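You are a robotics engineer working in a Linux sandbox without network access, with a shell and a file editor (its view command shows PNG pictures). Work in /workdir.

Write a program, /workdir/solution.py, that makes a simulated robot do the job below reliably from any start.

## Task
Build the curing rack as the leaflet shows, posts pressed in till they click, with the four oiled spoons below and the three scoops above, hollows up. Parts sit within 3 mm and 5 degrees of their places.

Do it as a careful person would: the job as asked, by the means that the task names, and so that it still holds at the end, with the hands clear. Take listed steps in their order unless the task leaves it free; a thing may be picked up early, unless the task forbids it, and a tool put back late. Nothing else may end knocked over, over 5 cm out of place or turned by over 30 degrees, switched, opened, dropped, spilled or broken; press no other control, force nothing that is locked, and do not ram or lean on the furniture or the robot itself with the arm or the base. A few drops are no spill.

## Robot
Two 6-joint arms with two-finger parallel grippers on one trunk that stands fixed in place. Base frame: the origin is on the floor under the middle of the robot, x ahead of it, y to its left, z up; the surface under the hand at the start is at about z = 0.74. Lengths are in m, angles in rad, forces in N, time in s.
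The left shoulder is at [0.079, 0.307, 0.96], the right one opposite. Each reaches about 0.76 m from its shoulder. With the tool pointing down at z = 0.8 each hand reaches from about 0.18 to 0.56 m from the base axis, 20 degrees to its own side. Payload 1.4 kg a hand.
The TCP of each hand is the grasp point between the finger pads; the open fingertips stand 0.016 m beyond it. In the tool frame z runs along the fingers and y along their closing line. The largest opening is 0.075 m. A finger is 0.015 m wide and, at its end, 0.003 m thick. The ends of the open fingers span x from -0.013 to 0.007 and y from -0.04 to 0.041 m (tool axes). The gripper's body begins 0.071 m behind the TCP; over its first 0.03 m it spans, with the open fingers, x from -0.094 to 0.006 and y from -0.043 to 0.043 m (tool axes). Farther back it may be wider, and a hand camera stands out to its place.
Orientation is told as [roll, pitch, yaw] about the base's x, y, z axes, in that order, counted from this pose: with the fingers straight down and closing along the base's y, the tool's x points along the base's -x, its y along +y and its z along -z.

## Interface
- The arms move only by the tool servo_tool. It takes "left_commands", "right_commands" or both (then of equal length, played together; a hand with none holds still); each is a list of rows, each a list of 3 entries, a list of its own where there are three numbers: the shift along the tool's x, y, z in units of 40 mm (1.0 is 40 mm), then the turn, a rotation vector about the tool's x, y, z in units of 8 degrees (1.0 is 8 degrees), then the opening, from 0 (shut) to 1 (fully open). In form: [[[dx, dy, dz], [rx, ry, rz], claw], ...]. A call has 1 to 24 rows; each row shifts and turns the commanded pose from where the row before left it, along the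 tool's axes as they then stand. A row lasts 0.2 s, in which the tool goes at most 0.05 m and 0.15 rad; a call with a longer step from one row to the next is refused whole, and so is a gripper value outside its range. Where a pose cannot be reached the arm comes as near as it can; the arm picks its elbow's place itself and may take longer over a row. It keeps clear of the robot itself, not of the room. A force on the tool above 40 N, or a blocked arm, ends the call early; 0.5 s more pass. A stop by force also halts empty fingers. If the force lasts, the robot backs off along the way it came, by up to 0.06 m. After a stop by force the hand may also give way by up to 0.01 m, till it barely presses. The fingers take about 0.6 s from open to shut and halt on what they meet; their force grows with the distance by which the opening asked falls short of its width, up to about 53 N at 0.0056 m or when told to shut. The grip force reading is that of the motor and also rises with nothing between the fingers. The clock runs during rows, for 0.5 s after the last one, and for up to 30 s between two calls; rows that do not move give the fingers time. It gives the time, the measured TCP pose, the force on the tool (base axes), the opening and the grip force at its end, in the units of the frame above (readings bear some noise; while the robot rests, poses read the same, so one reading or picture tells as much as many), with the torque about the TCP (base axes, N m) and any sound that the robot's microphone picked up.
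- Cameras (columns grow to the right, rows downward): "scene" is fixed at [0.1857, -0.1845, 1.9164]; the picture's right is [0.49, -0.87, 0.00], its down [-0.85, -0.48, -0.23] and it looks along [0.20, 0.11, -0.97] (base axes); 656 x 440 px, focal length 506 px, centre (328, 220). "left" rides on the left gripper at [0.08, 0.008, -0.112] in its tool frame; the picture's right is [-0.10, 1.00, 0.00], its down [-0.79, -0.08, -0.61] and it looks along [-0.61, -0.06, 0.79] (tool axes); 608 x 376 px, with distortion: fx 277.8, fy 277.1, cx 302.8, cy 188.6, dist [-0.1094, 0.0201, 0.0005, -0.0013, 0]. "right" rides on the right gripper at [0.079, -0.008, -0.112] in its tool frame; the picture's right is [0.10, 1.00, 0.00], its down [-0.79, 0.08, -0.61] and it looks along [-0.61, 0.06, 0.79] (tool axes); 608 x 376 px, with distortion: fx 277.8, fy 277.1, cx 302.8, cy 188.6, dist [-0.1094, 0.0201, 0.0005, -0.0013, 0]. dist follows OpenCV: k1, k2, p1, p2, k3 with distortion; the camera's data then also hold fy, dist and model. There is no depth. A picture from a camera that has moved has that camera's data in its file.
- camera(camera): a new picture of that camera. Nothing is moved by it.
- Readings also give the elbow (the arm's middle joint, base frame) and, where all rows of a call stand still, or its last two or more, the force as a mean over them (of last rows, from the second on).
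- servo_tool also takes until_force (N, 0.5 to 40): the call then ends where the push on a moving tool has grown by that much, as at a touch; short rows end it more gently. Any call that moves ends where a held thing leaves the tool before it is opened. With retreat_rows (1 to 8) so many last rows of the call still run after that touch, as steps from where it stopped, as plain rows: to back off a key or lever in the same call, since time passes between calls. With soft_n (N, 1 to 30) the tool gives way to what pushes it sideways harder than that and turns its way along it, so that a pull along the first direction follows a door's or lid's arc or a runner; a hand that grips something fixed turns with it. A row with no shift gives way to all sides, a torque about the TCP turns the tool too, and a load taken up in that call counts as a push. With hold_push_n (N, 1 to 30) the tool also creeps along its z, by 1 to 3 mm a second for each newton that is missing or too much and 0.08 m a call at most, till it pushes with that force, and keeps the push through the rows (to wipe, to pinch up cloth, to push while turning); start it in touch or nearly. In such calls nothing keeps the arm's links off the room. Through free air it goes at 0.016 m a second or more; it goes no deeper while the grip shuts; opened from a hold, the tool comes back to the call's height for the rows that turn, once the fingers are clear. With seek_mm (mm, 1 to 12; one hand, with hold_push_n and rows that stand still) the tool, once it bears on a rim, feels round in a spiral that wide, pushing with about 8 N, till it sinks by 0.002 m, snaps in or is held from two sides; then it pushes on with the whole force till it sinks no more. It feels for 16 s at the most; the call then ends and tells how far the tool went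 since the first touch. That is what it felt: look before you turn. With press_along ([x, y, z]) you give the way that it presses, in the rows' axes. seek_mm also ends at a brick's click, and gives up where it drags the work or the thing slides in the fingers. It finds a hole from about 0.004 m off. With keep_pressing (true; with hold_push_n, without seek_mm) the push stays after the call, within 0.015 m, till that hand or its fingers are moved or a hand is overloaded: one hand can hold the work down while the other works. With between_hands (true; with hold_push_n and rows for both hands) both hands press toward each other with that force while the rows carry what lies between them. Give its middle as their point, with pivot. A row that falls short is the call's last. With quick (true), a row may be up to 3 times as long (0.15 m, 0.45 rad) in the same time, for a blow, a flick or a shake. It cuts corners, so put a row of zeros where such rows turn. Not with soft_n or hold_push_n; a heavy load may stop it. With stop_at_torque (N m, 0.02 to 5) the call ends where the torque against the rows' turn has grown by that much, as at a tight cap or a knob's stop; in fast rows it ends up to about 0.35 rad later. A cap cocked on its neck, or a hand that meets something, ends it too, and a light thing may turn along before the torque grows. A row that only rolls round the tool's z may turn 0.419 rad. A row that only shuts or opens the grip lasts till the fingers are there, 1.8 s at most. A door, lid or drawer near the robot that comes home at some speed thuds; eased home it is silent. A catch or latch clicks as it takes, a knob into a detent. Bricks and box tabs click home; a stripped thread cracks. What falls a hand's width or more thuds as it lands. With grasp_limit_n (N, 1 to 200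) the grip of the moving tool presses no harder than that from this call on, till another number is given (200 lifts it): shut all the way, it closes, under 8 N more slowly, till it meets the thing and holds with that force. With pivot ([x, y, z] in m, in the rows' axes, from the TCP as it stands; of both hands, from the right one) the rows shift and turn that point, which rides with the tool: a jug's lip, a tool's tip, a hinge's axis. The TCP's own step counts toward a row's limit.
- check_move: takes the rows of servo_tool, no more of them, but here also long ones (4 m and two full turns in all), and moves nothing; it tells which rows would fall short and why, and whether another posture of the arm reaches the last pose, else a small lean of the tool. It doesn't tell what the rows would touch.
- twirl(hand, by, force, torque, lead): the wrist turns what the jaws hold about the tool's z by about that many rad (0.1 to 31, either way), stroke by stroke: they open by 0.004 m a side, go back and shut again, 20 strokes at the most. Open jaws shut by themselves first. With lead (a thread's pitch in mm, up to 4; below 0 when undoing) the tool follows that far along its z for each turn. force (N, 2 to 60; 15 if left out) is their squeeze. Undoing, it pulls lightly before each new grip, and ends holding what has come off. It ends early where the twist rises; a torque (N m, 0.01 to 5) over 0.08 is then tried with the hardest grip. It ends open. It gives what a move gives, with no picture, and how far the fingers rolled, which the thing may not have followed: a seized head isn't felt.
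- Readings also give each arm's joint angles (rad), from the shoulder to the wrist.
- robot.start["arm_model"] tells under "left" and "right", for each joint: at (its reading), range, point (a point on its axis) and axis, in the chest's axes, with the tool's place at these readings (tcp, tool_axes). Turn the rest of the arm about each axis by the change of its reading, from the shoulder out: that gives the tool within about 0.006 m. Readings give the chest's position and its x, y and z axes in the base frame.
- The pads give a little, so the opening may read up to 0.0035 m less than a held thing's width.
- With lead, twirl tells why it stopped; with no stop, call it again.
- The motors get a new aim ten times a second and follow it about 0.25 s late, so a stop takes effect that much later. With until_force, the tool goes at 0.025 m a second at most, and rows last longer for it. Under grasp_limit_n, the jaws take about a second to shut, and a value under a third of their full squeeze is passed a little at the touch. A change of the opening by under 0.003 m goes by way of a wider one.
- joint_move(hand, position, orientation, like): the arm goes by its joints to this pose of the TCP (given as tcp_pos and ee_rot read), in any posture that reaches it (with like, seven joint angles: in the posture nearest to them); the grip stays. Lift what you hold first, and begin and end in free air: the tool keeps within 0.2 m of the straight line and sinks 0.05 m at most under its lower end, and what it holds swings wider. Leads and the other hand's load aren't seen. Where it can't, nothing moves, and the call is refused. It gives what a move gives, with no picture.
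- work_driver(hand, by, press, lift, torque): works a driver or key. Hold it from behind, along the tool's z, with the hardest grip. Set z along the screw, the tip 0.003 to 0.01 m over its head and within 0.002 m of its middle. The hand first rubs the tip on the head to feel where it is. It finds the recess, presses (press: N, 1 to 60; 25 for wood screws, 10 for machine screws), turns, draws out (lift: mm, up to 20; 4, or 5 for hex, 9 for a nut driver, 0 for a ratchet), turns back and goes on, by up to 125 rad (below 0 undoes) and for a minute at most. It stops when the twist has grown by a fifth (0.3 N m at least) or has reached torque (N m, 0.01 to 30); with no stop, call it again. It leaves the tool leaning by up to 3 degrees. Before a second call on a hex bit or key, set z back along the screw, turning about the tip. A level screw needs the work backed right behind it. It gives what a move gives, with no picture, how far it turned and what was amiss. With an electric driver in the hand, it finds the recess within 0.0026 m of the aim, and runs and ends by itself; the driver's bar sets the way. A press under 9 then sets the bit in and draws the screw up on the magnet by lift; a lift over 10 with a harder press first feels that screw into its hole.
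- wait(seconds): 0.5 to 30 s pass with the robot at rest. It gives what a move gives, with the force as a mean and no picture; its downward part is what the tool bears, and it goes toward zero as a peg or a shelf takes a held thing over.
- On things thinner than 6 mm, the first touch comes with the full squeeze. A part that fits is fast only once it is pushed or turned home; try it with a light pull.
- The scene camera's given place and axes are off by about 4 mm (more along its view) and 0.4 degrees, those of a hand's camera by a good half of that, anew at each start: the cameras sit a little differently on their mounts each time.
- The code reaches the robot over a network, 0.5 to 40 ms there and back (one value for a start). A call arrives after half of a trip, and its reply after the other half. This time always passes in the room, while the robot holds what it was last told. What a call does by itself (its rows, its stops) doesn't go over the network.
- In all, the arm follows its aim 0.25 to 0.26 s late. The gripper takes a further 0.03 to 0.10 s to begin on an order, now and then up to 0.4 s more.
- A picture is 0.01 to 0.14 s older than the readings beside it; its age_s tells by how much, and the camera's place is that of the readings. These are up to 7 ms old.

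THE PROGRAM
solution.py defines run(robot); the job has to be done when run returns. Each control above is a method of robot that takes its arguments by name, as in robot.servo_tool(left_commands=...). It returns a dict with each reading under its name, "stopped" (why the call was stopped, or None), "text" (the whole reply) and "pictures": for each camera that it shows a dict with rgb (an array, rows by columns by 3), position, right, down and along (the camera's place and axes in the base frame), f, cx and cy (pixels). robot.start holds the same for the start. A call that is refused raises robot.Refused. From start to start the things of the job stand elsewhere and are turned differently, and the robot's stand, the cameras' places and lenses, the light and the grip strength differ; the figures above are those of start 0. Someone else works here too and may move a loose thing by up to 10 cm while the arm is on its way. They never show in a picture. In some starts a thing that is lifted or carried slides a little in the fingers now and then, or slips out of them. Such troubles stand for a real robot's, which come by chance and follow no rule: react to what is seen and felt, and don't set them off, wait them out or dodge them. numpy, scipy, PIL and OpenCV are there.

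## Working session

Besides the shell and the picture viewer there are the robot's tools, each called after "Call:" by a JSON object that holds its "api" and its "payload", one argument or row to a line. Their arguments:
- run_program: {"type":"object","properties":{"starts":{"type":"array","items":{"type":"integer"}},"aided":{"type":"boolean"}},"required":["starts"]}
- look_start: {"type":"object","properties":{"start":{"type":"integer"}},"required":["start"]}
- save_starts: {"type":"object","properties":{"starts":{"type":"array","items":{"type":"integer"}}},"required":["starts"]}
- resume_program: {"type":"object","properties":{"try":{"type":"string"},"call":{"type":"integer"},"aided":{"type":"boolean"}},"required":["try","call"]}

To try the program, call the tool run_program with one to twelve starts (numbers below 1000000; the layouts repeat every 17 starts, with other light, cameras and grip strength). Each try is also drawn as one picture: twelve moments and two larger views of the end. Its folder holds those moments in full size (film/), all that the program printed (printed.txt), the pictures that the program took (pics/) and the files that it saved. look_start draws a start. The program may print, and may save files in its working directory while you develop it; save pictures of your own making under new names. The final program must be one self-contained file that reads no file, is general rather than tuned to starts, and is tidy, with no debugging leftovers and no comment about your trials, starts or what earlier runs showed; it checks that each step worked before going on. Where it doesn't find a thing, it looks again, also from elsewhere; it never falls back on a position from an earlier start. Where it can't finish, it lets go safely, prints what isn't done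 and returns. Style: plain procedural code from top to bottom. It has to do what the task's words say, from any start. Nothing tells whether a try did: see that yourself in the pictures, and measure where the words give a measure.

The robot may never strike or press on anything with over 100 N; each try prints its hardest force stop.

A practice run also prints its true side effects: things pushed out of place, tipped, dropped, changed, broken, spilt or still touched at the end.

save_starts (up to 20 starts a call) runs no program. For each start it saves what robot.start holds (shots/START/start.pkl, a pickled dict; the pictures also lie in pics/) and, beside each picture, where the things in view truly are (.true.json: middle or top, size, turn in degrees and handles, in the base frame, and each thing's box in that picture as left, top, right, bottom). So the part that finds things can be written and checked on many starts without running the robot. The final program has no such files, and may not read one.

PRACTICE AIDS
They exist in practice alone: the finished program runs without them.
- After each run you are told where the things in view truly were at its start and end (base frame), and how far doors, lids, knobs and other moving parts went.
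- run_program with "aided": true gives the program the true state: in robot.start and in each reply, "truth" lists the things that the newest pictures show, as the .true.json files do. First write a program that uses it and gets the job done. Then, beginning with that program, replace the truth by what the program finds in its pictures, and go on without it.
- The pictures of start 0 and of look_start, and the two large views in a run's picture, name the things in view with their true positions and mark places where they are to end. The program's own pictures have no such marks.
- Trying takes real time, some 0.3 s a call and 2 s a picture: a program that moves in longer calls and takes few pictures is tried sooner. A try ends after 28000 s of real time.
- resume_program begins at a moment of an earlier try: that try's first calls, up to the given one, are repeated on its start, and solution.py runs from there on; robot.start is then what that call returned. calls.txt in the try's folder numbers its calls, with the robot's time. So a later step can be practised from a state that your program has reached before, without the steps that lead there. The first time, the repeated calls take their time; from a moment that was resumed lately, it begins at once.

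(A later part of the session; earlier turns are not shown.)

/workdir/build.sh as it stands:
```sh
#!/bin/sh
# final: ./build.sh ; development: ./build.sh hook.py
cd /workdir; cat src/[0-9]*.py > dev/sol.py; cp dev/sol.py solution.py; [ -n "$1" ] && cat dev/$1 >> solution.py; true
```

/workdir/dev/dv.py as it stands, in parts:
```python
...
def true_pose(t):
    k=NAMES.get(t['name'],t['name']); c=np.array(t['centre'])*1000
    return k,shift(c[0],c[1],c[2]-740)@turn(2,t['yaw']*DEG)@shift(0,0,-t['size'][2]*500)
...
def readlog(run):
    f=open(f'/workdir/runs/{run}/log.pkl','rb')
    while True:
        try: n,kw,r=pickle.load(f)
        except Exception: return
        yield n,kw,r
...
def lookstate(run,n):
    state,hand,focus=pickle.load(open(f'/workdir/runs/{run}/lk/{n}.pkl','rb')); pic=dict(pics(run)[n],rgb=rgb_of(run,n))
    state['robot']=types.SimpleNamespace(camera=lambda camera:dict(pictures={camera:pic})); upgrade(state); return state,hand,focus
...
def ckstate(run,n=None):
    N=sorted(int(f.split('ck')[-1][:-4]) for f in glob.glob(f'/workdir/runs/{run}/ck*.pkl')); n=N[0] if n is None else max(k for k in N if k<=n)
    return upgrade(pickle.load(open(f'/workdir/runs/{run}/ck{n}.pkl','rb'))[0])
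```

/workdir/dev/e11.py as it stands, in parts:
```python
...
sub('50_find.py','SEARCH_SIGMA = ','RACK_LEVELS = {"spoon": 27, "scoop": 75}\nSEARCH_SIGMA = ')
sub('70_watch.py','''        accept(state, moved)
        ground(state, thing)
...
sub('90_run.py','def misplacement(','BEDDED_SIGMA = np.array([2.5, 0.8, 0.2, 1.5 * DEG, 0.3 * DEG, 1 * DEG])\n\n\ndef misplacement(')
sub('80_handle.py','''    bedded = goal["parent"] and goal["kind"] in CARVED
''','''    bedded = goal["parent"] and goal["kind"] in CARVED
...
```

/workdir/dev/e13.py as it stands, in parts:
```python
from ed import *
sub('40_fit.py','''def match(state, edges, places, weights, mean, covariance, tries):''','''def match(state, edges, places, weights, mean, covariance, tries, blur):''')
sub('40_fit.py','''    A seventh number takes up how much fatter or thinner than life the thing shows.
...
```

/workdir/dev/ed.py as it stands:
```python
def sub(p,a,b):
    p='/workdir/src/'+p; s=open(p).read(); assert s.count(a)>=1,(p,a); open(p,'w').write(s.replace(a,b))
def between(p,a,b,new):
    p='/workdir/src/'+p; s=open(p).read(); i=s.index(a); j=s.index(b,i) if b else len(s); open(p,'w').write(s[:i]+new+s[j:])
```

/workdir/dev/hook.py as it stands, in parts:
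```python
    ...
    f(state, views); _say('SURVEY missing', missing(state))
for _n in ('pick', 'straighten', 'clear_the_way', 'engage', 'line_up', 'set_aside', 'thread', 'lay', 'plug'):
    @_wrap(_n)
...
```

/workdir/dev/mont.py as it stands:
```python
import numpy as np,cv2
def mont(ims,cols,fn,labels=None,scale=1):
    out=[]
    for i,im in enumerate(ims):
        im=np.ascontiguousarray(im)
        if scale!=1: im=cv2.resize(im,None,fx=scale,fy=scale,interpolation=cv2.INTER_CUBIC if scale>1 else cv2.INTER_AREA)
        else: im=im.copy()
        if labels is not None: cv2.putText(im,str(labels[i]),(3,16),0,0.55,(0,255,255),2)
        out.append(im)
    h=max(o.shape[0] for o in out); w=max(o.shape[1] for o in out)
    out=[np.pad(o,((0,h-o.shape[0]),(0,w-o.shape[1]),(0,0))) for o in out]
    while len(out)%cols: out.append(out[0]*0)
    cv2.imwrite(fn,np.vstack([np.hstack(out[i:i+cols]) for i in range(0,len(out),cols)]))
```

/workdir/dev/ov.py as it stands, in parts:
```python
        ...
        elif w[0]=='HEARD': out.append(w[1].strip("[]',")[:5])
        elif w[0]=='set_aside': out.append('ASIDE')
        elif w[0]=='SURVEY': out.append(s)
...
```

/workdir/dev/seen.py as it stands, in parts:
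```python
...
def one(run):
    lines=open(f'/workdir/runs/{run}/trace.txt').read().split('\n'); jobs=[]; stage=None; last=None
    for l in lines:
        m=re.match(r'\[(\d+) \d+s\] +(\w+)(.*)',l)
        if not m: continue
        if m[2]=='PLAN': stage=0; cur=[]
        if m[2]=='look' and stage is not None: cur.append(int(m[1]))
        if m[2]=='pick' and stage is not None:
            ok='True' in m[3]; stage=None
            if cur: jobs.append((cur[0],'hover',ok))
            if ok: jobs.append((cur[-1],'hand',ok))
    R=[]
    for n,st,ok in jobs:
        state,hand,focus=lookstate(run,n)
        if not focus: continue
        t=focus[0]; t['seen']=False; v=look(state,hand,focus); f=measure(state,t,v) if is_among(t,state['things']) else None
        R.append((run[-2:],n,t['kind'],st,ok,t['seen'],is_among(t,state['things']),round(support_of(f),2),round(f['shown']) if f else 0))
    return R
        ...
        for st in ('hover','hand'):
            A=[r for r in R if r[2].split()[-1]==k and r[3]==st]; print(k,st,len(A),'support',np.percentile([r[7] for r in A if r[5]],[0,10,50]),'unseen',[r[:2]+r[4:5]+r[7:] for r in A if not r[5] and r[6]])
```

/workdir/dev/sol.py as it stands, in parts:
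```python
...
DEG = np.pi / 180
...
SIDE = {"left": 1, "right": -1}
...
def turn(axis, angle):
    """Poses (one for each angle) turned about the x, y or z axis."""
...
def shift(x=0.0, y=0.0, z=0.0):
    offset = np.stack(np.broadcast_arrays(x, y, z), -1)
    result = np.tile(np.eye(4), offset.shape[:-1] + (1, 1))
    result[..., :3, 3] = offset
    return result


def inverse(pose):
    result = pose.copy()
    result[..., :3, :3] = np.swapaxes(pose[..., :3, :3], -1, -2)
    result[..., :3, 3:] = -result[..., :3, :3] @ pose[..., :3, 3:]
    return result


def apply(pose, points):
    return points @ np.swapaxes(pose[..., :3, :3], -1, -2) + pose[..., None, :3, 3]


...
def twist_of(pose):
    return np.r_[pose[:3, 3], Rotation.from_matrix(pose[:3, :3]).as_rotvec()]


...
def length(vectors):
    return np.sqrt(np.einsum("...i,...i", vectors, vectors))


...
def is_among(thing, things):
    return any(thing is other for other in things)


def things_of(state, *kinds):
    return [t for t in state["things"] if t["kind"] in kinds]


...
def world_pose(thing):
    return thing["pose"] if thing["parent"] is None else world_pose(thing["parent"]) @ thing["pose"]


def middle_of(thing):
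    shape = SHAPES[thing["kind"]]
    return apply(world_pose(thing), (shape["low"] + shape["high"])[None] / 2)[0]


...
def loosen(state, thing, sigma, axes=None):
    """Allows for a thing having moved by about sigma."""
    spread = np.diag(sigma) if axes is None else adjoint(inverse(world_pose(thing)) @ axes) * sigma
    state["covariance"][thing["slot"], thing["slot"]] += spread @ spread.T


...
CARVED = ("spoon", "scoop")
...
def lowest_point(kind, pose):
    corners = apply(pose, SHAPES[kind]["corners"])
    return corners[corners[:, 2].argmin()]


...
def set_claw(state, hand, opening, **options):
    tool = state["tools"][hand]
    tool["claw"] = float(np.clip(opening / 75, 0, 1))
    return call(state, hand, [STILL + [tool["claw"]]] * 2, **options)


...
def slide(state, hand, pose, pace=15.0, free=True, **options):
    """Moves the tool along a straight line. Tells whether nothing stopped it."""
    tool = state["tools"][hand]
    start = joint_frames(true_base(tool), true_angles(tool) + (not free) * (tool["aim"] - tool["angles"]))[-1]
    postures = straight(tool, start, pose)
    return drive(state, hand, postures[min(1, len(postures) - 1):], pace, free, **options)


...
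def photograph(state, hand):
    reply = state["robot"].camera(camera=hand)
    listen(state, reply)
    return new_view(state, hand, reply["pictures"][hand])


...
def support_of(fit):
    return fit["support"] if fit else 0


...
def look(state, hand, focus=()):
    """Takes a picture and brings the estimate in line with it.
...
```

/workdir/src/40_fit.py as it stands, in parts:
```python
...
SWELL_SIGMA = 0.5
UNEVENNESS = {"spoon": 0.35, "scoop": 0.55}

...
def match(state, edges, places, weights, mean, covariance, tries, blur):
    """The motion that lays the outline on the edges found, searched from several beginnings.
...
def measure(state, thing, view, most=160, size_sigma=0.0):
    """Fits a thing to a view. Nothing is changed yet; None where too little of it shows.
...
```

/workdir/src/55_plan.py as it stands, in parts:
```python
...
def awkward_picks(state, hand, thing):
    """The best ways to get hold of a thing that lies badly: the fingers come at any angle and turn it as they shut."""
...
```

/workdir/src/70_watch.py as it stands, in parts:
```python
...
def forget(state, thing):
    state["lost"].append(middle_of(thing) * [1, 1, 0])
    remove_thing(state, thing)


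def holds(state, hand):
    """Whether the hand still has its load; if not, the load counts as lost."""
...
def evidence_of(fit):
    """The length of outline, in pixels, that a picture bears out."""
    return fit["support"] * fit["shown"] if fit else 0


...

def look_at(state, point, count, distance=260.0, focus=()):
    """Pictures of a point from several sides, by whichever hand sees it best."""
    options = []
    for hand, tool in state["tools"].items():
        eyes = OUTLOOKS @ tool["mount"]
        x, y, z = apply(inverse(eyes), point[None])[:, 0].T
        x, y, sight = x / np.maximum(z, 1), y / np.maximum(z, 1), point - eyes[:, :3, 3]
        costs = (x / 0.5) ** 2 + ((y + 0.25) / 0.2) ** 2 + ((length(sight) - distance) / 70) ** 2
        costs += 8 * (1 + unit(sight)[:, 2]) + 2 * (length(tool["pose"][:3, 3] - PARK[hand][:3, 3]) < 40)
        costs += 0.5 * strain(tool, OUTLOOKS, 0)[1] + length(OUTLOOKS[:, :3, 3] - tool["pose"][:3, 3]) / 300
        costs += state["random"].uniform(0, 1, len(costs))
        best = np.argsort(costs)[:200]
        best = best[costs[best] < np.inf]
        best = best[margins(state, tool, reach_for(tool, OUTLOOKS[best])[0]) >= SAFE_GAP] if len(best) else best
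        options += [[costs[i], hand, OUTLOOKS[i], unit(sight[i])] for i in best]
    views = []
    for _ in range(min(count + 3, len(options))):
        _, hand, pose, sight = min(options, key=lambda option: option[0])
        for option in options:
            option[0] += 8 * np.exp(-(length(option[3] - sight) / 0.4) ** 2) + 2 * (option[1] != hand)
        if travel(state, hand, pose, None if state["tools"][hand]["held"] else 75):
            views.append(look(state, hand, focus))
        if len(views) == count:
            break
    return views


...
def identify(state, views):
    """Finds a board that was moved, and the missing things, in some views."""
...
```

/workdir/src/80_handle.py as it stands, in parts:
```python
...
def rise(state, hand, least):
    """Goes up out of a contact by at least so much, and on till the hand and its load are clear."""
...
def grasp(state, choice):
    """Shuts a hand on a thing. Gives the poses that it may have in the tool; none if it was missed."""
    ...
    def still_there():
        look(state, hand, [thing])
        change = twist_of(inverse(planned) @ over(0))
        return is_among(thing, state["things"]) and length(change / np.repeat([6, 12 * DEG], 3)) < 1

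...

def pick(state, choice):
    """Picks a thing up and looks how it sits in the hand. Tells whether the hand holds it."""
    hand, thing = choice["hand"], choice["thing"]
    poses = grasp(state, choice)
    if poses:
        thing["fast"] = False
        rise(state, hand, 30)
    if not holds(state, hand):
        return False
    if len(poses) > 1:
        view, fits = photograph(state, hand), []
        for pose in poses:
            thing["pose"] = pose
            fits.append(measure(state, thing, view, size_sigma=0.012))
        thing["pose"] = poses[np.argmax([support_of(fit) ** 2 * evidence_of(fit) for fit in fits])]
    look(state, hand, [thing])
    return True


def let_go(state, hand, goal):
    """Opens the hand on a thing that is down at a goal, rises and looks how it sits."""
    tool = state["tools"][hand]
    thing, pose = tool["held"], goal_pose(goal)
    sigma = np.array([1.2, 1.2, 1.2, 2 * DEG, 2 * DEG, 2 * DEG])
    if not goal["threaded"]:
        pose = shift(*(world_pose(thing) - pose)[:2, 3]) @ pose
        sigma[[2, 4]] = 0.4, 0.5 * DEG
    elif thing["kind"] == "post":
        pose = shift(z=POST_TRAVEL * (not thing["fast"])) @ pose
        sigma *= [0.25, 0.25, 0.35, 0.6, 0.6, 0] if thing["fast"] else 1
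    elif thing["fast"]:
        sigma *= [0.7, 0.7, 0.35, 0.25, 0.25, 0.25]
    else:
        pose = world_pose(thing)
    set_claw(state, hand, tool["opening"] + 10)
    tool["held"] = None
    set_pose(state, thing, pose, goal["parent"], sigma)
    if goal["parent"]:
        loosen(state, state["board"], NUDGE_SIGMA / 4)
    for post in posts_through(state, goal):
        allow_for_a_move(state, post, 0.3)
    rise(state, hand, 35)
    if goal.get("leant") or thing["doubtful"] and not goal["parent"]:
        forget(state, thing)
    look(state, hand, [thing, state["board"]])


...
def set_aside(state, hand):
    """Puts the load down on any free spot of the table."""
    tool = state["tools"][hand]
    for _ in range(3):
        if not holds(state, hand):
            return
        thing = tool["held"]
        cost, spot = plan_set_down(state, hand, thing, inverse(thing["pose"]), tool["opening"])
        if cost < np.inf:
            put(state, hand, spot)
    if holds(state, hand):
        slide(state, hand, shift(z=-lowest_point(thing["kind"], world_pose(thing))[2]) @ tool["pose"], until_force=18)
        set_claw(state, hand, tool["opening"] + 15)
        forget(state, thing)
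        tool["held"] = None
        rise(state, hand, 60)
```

```bash
cd /workdir/dev; cat > blur.py <<'EOF'
# last in-hand look before letting go on the rack, and first look after: fresh fit against truth, for several tolerances
from dv import *
import re
from multiprocessing import Pool
OPT=(0,.4,.6,.9)
def one(run):
    L=[r.get('truth',[]) for n,kw,r in readlog(run)]; looks=[]; R=[]
    for l in open(f'/workdir/runs/{run}/trace.txt'):
        m=re.match(r'\[(\d+) \d+s\] +(\w+)(.*)',l)
        if not m: continue
        if m[2]=='look': looks.append(int(m[1]))
        if m[2]=='put' and re.match(r' True (spoon|scoop) board',m[3]):
            for st,n in(('hand',looks[-3]),('after',looks[-1])):
                row=[]
                for u in OPT:
                    sol.UNEVENNESS.update(spoon=u,scoop=u)
                    state,hand,focus=lookstate(run,n); t=focus[0]; loosen(state,t,np.array([2.5,.7,1.2,3*DEG,2*DEG,2*DEG]) if st=='hand' else np.array([2.5,.8,.2,1.5*DEG,.3*DEG,1*DEG])); v=look(state,hand,focus)
                    if not is_among(t,state['things']): row.append([np.nan]*4); continue
                    bb=[x for TT in L[:n+1] for x in TT if x['name']=='drip board'][-1]; B=true_pose(bb)[1]
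                    if B[1,0]>0: B=B@turn(2,np.pi)
                    c=apply(inverse(state['board']['pose']),middle_of(t)[None])[0]
                    tr=min([apply(inverse(B),(np.array(x['centre'])*1000-[0,0,740])[None])[0] for TT in L[n-1:n+1] for x in TT if x['name']=='oiled '+t['kind']] or [np.zeros(3)],key=lambda p:length(p-c))
                    row.append(list(tr-c)+[support_of(measure(state,t,v))])
                R.append((t['kind'],st,np.array(row)))
    return R
if __name__=='__main__':
    R=sum(Pool(2).map(one,sys.argv[1:],1),[])
    for k in CARVED:
        for st in('hand','after'):
            A=np.array([r[2] for r in R if r[:2]==(k,st) and abs(r[2][:,:3]).max()<15]); print(k,st,len(A))
            for i,u in enumerate(OPT): print('  ',u,'mean',A[:,i,:3].mean(0),'sd',A[:,i,:3].std(0),'max',abs(A[:,i,1]).max().round(1),'support',np.percentile(A[:,i,3],[0,10,50]))
EOF
time python blur.py 016_start{68,73,74,75,76,77,78,79,80,81}
```

```text
spoon hand 43
   0 mean [-0.05  0.03  0.07] sd [0.45 1.49 0.93] max 5.7 support [0.47 0.52 0.63]
   0.4 mean [-0.04  0.05  0.08] sd [0.45 1.43 0.93] max 5.7 support [0.5  0.56 0.64]
   0.6 mean [-0.04 -0.15  0.04] sd [0.43 1.31 0.91] max 5.5 support [0.55 0.59 0.69]
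   0.9 mean [-0.09 -0.14  0.09] sd [0.43 1.22 0.91] max 5.3 support [0.58 0.63 0.73]
spoon after 43
   0 mean [-0.04  0.11 -0.06] sd [0.41 0.68 0.31] max 2.4 support [0.49 0.59 0.68]
   0.4 mean [-0.04  0.11 -0.06] sd [0.41 0.68 0.31] max 2.4 support [0.49 0.59 0.68]
   0.6 mean [-0.01  0.11  0.  ] sd [0.41 0.71 0.12] max 2.7 support [0.54 0.61 0.7 ]
   0.9 mean [-0.03  0.18  0.01] sd [0.41 0.76 0.12] max 3.4 support [0.59 0.65 0.75]
scoop hand 40
   0 mean [-0.6   0.78  0.45] sd [1.35 2.1  1.18] max 7.1 support [0.3  0.38 0.44]
   0.4 mean [-0.6   0.75  0.44] sd [1.36 2.12 1.17] max 7.1 support [0.33 0.38 0.44]
   0.6 mean [-0.57  0.72  0.23] sd [1.37 1.99 0.95] max 6.9 support [0.4  0.44 0.52]
   0.9 mean [-0.59  0.71  0.22] sd [1.2  2.02 1.03] max 7.3 support [0.46 0.49 0.57]
scoop after 40
   0 mean [-0.42  0.22  0.05] sd [1.16 1.18 0.64] max 3.8 support [0.34 0.44 0.54]
   0.4 mean [-0.42  0.22  0.05] sd [1.16 1.18 0.64] max 3.8 support [0.34 0.44 0.54]
   0.6 mean [-0.4   0.2   0.05] sd [1.15 1.25 0.64] max 3.8 support [0.41 0.48 0.56]
   0.9 mean [-0.39  0.2   0.06] sd [0.82 1.05 0.68] max 3.5 support [0.51 0.56 0.61]
real	4m54.575s
user	8m52.695s
sys	0m3.087s
```

```bash
cd /workdir/dev; cat > e14.py <<'EOF'
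from ed import *
sub('40_fit.py','UNEVENNESS = {"spoon": 0.35, "scoop": 0.55}','UNEVENNESS = {"spoon": 0.6, "scoop": 0.9}')
sub('70_watch.py','''def look_at(''','''def belied(state, thing, view):
    """Whether a view shows plainly that a thing is not where it is thought to be."""
    fit = measure(state, thing, view)
    return fit is not None and fit["shown"] > 150 and fit["support"] < 0.24


def look_at(''')
sub('80_handle.py','''        look(state, hand, [thing])
        change = twist_of''','''        view = look(state, hand, [thing])
        if is_among(thing, state["things"]) and not thing["fast"] and belied(state, thing, view):
            forget(state, thing)
        change = twist_of''')
between('80_handle.py','def pick(','def let_go(','''def leave(state, hand, pose):
    """Goes down towards a tool pose till the load meets something and lets go of it. It then counts as lost."""
    tool = state["tools"][hand]
    slide(state, hand, pose, 8, until_force=18)
    set_claw(state, hand, tool["opening"] + 12)
    forget(state, tool["held"])
    tool["held"] = None
    rise(state, hand, 60)


def pick(state, choice):
    """Picks a thing up and looks how it sits in the hand. Tells whether the hand holds it in a known way."""
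    hand, thing = choice["hand"], choice["thing"]
    poses, place = grasp(state, choice), state["tools"][hand]["pose"]
    if poses:
        thing["fast"] = False
        rise(state, hand, 30)
    if not holds(state, hand):
        return False
    if len(poses) > 1:
        view, fits = photograph(state, hand), []
        for pose in poses:
            thing["pose"] = pose
            fits.append(measure(state, thing, view, size_sigma=0.012))
        thing["pose"] = poses[np.argmax([support_of(fit) ** 2 * evidence_of(fit) for fit in fits])]
    if belied(state, thing, look(state, hand, [thing])):
        state["missed"].append(place)
        leave(state, hand, place)
    return holds(state, hand)


''')
between('80_handle.py','''        slide(state, hand, shift(z=-lowest_point''',None,'''        leave(state, hand, shift(z=-lowest_point(thing["kind"], world_pose(thing))[2]) @ tool["pose"])


''')
EOF
python e14.py; cd ..; ./build.sh; cd dev; sed -i "s/if not focus: continue/if not focus or focus[0]['kind'] not in os.environ.get('K',focus[0]['kind']): continue/; s/round(support_of(f),2)/round(float(support_of(f)),2)/; s/for r in A if r\[5\]\]/for r in A if r[5]] or [0]/" seen.py; K=scoop python seen.py 016_start{68,73,74,75,76,77,78,79,80,81,83,84} | grep scoop
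```

```text
scoop hover 67 support [0.5  0.56 0.65] unseen [('81', 944, True, 0.43, 472), ('84', 1390, False, 0.11, 507), ('84', 1397, False, 0.17, 423), ('84', 1422, False, 0.18, 499)]
scoop hand 58 support [0.47 0.52 0.68] unseen [('68', 687, True, 0.44, 375), ('75', 768, True, 0.37, 259), ('76', 735, True, 0.42, 514), ('81', 796, True, 0.15, 559), ('83', 771, True, 0.24, 687), ('84', 1373, True, 0.17, 652)]
```

```bash
cd /workdir/dev; sed -i 's/fit\["support"\] < 0.24/fit["support"] < 0.27/' ../src/70_watch.py; ../build.sh; cat > refind.py <<'EOF'
from dv import *
import re
from multiprocessing import Pool
def one(run):
    out=[]
    for kind in CARVED:
        N=[int(m[1]) for l in open(f'/workdir/runs/{run}/trace.txt') for m in [re.match(r'\[(\d+) \d+s\] +look \w+ tool \[[^\]]*\] (%s) \[[^\]]*\] \2 \['%kind,l)] if m][-2:]
        if len(N)<2: continue
        for k in (0,1):
            state,hand,focus=lookstate(run,N[1]); ck=ckstate(run); state.update(table=ck['table'],field=ck['field']); state['reply']['pictures']={}
            v2=look(state,hand,focus); s1,h1,_=lookstate(run,N[0]); v1=photograph(s1,h1)
            t=focus[k]; P=world_pose(t); forget(state,t); t0=time.time(); identify(state,[v1,v2]); new=[x for x in things_of(state,kind) if x['parent'] is None and not is_among(x,focus)]
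            out.append(f"{kind} {time.time()-t0:.0f}s "+(str([twist_of(inverse(P)@world_pose(x)).round(2).tolist() for x in new][-1]) if new else 'NOT FOUND'))
    return run+'\n  '+'\n  '.join(out)
if __name__=='__main__':
    for r in Pool(2).map(one,sys.argv[1:],1): print(r)
EOF
python refind.py 016_start{68,73,74,76}
```

```text
016_start68
  spoon 12s [0.14, 0.36, 0.34, 0.0, -0.01, 0.03]
  spoon 13s [0.44, 0.57, -0.07, -0.0, -0.0, 0.0]
  scoop 14s [-1.31, 0.59, -2.17, 0.0, 0.01, 0.0]
  scoop 16s [-1.11, 0.5, -2.33, -0.03, -0.0, 0.0]
016_start73
  spoon 12s [0.07, -0.13, 1.14, 0.01, -0.01, 0.01]
  spoon 13s [-0.03, -0.04, 1.01, 0.04, -0.01, 0.01]
  scoop 14s [-0.79, -0.86, 1.53, 0.03, -0.0, 0.0]
  scoop 15s [-0.71, -1.46, 0.77, 0.01, 0.01, 0.0]
016_start74
  spoon 12s [-1.57, -31.77, -11.04, -1.65, 0.0, -0.02]
  spoon 12s [0.22, 1.23, 0.67, -0.01, -0.0, 0.01]
  scoop 15s [0.28, 1.15, 0.82, 0.0, -0.01, 0.01]
  scoop 15s [0.39, 0.9, 0.59, -0.01, -0.0, 0.0]
016_start76
  spoon 16s [0.49, 0.04, 0.33, 0.0, -0.02, 0.02]
  spoon 13s [0.64, -0.22, -0.09, -0.04, -0.0, 0.0]
  scoop 16s [-0.37, 0.82, 1.99, 0.01, -0.0, 0.01]
  scoop 15s [-0.26, -0.11, 1.03, -0.0, -0.01, 0.01]
```

```bash
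cd /workdir/dev; sed -i "s/for _n in ('pick', 'straighten',/for _n in ('back_off', 'inspect', 'leave', 'pick', 'straighten',/" hook.py; python - <<'EOF'
s=open('ov.py').read()
s=s.replace("        elif w[0]=='set_aside'","        elif w[0] in('back_off','leave'): out.append(w[0].upper()+'@'+n)\n        elif w[0]=='inspect': out.append('i')\n        elif w[0]=='set_aside'")
open('ov.py','w').write(s)
EOF
(python mock.py 006_start42 007_start45 > o.txt 2>&1 &) ; python mock.py 007_start46 007_start50 > o1.txt 2>&1; sleep 15; cat o.txt o1.txt; cd ..; ./build.sh hook.py; python -m pyflakes dev/sol.py 2>/dev/null
```

```text
42 103s sim 833s [] | pos:r11 pos:r6 pos:r1 pos:r0 spo:l3 spo:r1 spo:l14 > spo:r1 spo:l0 spo:l0 spo:l1 spa:l0 spa:l0 spa:r1 spa:l1 sco:r3 sco:r1 sco:l26s1b >L sco:l24s1b > sco:r2 sco:r14 > sco:l2 sco:l1 OK
45 91s sim 704s [] > | pos:r13 pos:r7 pos:r1 pos:r0 spo:l3 spo:r2 spo:l6 spo:l0 spo:l2 spo:l1 spa:l0 spa:l0 spa:r6s7 spa:r0 sco:r12 sco:r1 sco:l10s13 sco:l2 sco:l1 OK
46 85s sim 778s [] | pos:r12 pos:r4 pos:r1 pos:r0 spo:r6 spo:r1 spo:l6 spo:l2 spo:l1 spo:l2 spa:l2 spa:l0 spa:r2 spa:r0 sco:r5 sco:r1 sco:l18 > sco:r2 sco:l24s2b > sco:l21 > sco:r2 sco:l2 OK
50 160s sim 835s [] | pos:r6 pos:r3 pos:r1 pos:r0 spo:r2 spo:r0 spo:l5 spo:l1 spo:l1 spo:l1 spa:l1 spa:l0 spa:r0 spa:r0 sco:r1 sco:r0 sco:l26s3b > sco:r2 sco:l7s1b FAILscoop[[728.0, 238.0]] FAILscoop[[728.0, 238.0]] FAILscoop[[728.0, 238.0]] FAILscoop[[728.0, 238.0]] FAILscoop[[728.0, 238.0]] FAILscoop[[728.0, 238.0]] FAILscoop[[728.0, 238.0]] FAILscoop[[728.0, 238.0]] FAILscoop[[728.0, 238.0]] FAILscoop[[728.0, 238.0]] FAILscoop[[728.0, 238.0]] FAILscoop[[728.0, 238.0]] FAILscoop[[728.0, 238.0]] FAILscoop[[728.0, 238.0]] NOT DONE
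```

```bash
cd /workdir; ls runs | tail -3; grep -n "round_about, 54\|sideways, 41" src/55_plan.py; sed -n '/^def awkward_picks/,/^def put_poses/p' src/55_plan.py; cat dev/t1.py
```

```text
016_start83
016_start84
017_start0
159:        handle, bowl = {"spoon": (((-70, 5), (-45, 5), (-20, 5), (5, 6)), ((57, 0, 7), sideways, 41, 5)),
160:                        "scoop": (((-45, 6), (-33, 6), (-22, 7), (-13, 8.5)), ((30, 0, 12), round_about, 54, 3))}[kind]
def awkward_picks(state, hand, thing):
    """The best ways to get hold of a thing that lies badly: the fingers come at any angle and turn it as they shut."""
    kind, pose, tool, random = thing["kind"], world_pose(thing), state["tools"][hand], state["random"]
    x, y, _ = middle_of(thing) - tool["base"][:3, 3]
    picks = []
    for attempt in range(10):
        points, axes, widths, costs = [column[:, None].repeat(2000, 1).reshape((-1,) + column.shape[1:])
                                       for column in PINCHES[kind]]
        pitch, lean, roll, bite = random.uniform([-15, -50, -115, 4], [58, 50, 115, 10], (len(costs), 4)).T
        poses = aim(*apply(pose, points).T, np.arctan2(y, x) / DEG, pitch) @ turn(0, lean * DEG) @ turn(2, roll * DEG)
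        poses = poses @ shift(-1, 0, bite - FINGER[0][0])
        skews = np.arccos(np.minimum(length(poses[:, :3, 1] @ pose[:3, :3] * axes), 1)) / DEG
        shallow = 10 - bite + widths / 3 * np.sin(skews * DEG)
        costs = np.where(skews < 45, 2 + costs + (skews / 16) ** 2 + (shallow / 3) ** 2, np.inf) + setbacks(state, poses)
        guess = costs + strain(tool, poses, 60)[1] + random.uniform(0, 3 * attempt, len(costs))
        best = np.argsort(guess)[:min(np.isfinite(guess).sum(), 500)]
        if not len(best):
            continue
        grips = inverse(pose) @ poses[best]
        spans = np.maximum(closing_width(kind, grips, -60, 2), NECK_WIDTHS.get(kind, 0))
        total = costs[best] + rate(state, tool, poses[best], 60, spans + 12, (thing,))
        total += np.maximum(spans - widths[best] - 5, 0) / 2
        body = depth_in(kind, pose, apply(poses[best], BODY_BALLS[:, :3])) - BODY_BALLS[:, 3]
        for k in np.flatnonzero((total < np.inf) & (spans < 63) & (body.min(1) > 3)):
            picks.append(dict(hand=hand, thing=thing, grip=grips[k], skew=skews[best[k]], pinch=points[best[k]],
                              axes=axes[best[k]], opening=spans[k] + 12, cost=total[k],
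                              widths=(0.4 * widths[best[k]], spans[k] + 5)))
        if len(picks) > 200:
            break
    return sorted(picks, key=lambda choice: choice["cost"])[:60]


def put_poses(kind, goal, grips):
from mock import *
np.set_printoptions(precision=2,suppress=True,linewidth=200)
state=load(sys.argv[1])
for t in things_of(state,'scoop'):
    P=world_pose(t); print('scoop',middle_of(t),'x',P[:3,0],'z',P[:3,2],'easiest',sol.easiest_pick(state,t)[0])
    for h in SIDE:
        T=state['tools'][h]
        f=sol.awkward_picks(state,h,t)
        for c in f[:3]+f[10:60:25]:
            G=P@c['grip']; a,s=reach_for(T,G)
            print('  ',h,'cost %.1f skew %.0f'%(c['cost'],c['skew']),c['pinch'],c['axes'],'open %.0f'%c['opening'],'tilt %.0f roll %.0f'%(np.arccos(-G[2,2])/DEG,np.arcsin(G[2,1])/DEG),'tipz %.1f'%apply(G,np.array([[0,0,15.4]]))[0,2],a,'%.2f'%s, 'pre %.2f'%reach_for(T,shift(*40*sol.way_up(G))@G)[1])
```

```bash
cd /workdir/dev; python - <<'EOF'
from ed import *
between('55_plan.py','        handle, bowl = {','    return [np.array(column, float) for column in zip(*pinches)]','''        handle, bowl = {
            "spoon": (((-70, 5), (-45, 5), (-20, 5), (5, 6)), [((57, 0, 7), sideways, 41, 5)]),
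            "scoop": (((-45, 6), (-33, 6), (-22, 7), (-13, 8.5)),
                      [((30, 0, 12), round_about, 54, 3), ((30, 0, 17), round_about, 54, 9)])}[kind]
        pinches = [((x, 0, z), axes, 18, cost + ((x + 5) / 35) ** 2)
                   for x, z in handle for axes, cost in ((sideways, 0), (upways, 2))] + bowl
''')
EOF
../build.sh; python t1.py 007_start50 | cut -c1-220
cat > t16.py <<'EOF'
from dv import *
for run in ('016_start84',):
    state=ckstate(run)
    for t in things_of(state,'scoop'):
        print(run,middle_of(t),[round(min([c['cost'] for h in SIDE for c in awkward_picks(state,h,t)],default=np.inf),1) for _ in range(3)])
EOF
python t16.py
```

```text
scoop [616.77 155.15  14.46] x [-0.1   0.99  0.06] z [-0.67 -0.11  0.74] easiest 9.690963892893276
   left cost 9.8 skew 6 [30.  0. 12.] [1. 1. 0.] open 72 tilt 44 roll -13 tipz 13.0 [-0.27  0.93  1.53  0.02 -0.4  -0.81] 0.43 pre 0.45
   left cost 11.4 skew 9 [30.  0. 12.] [1. 1. 0.] open 71 tilt 22 roll -13 tipz 12.5 [-0.17  1.12  1.01  0.64 -0.09 -0.85] 0.22 pre 0.24
   left cost 12.0 skew 12 [30.  0. 12.] [1. 1. 0.] open 66 tilt 19 roll -15 tipz 11.6 [-0.14  1.17  0.92  0.74 -0.   -0.99] 0.19 pre 0.21
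scoop [728.16 237.61   9.99] x [ 0.25 -0.97  0.01] z [0.01 0.01 1.  ] easiest 19.710361644541003
   left cost 18.2 skew 2 [30.  0. 17.] [1. 1. 0.] open 75 tilt 49 roll 1 tipz 12.9 [-0.11  1.39  0.66  0.26  0.11  0.12] 0.08 pre 0.08
   left cost 18.8 skew 3 [30.  0. 17.] [1. 1. 0.] open 73 tilt 48 roll 2 tipz 13.1 [-0.11  1.39  0.65  0.27  0.11  0.14] 0.08 pre 0.08
   left cost 22.0 skew 10 [30.  0. 17.] [1. 1. 0.] open 69 tilt 49 roll 9 tipz 11.9 [-0.15  1.39  0.67  0.25 -0.01  0.2 ] 0.09 pre 0.11
scoop [646.83 411.17  14.23] x [-0.12  0.99 -0.1 ] z [-0.01  0.1   0.99] easiest 6.034319992848381
   left cost 6.3 skew 0 [30.  0. 12.] [1. 1. 0.] open 72 tilt 37 roll -4 tipz 6.3 [ 0.2   1.15  1.03  0.37 -0.28 -0.52] 0.23 pre 0.23
   left cost 6.4 skew 1 [30.  0. 12.] [1. 1. 0.] open 65 tilt 41 roll -5 tipz 7.3 [ 0.16  1.14  1.09  0.32 -0.43 -0.69] 0.26 pre 0.26
   left cost 6.6 skew 2 [30.  0. 12.] [1. 1. 0.] open 63 tilt 44 roll -1 tipz 7.0 [ 0.12  1.23  0.92  0.49 -0.59 -0.82] 0.19 pre 0.18
   left cost 7.2 skew 1 [30.  0. 12.] [1. 1. 0.] open 67 tilt 31 roll -5 tipz 6.5 [ 0.21  1.26  0.79  0.62 -0.25 -0.61] 0.13 pre 0.13
   left cost 9.4 skew 2 [30.  0. 12.] [1. 1. 0.] open 63 tilt 51 roll -1 tipz 10.5 [ 0.09  1.2   1.01  0.38 -0.73 -0.86] 0.22 pre 0.22
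016_start84 [614.73 160.73  14.53] [np.float64(9.7), np.float64(11.7), np.float64(9.1)]
016_start84 [725.63 244.09  10.25] [np.float64(17.6), np.float64(21.0), np.float64(23.6)]
016_start84 [640.81 416.43  14.23] [np.float64(5.9), np.float64(6.2), np.float64(6.0)]
```

```bash
cd /workdir/dev; python mock.py 007_start50; cd ..; ./build.sh hook.py; python -c "import ast;ast.parse(open('solution.py').read())"
```

```text
50 107s sim 738s [] | pos:r6 pos:r3 pos:r1 pos:r0 spo:r2 spo:r0 spo:l5 spo:l1 spo:l1 spo:l1 spa:l1 spa:l0 spa:r0 spa:r0 sco:r1 sco:r0 sco:l28s5b > sco:r2 sco:l36s1b > sco:l8s1b sco:l2 OK
```

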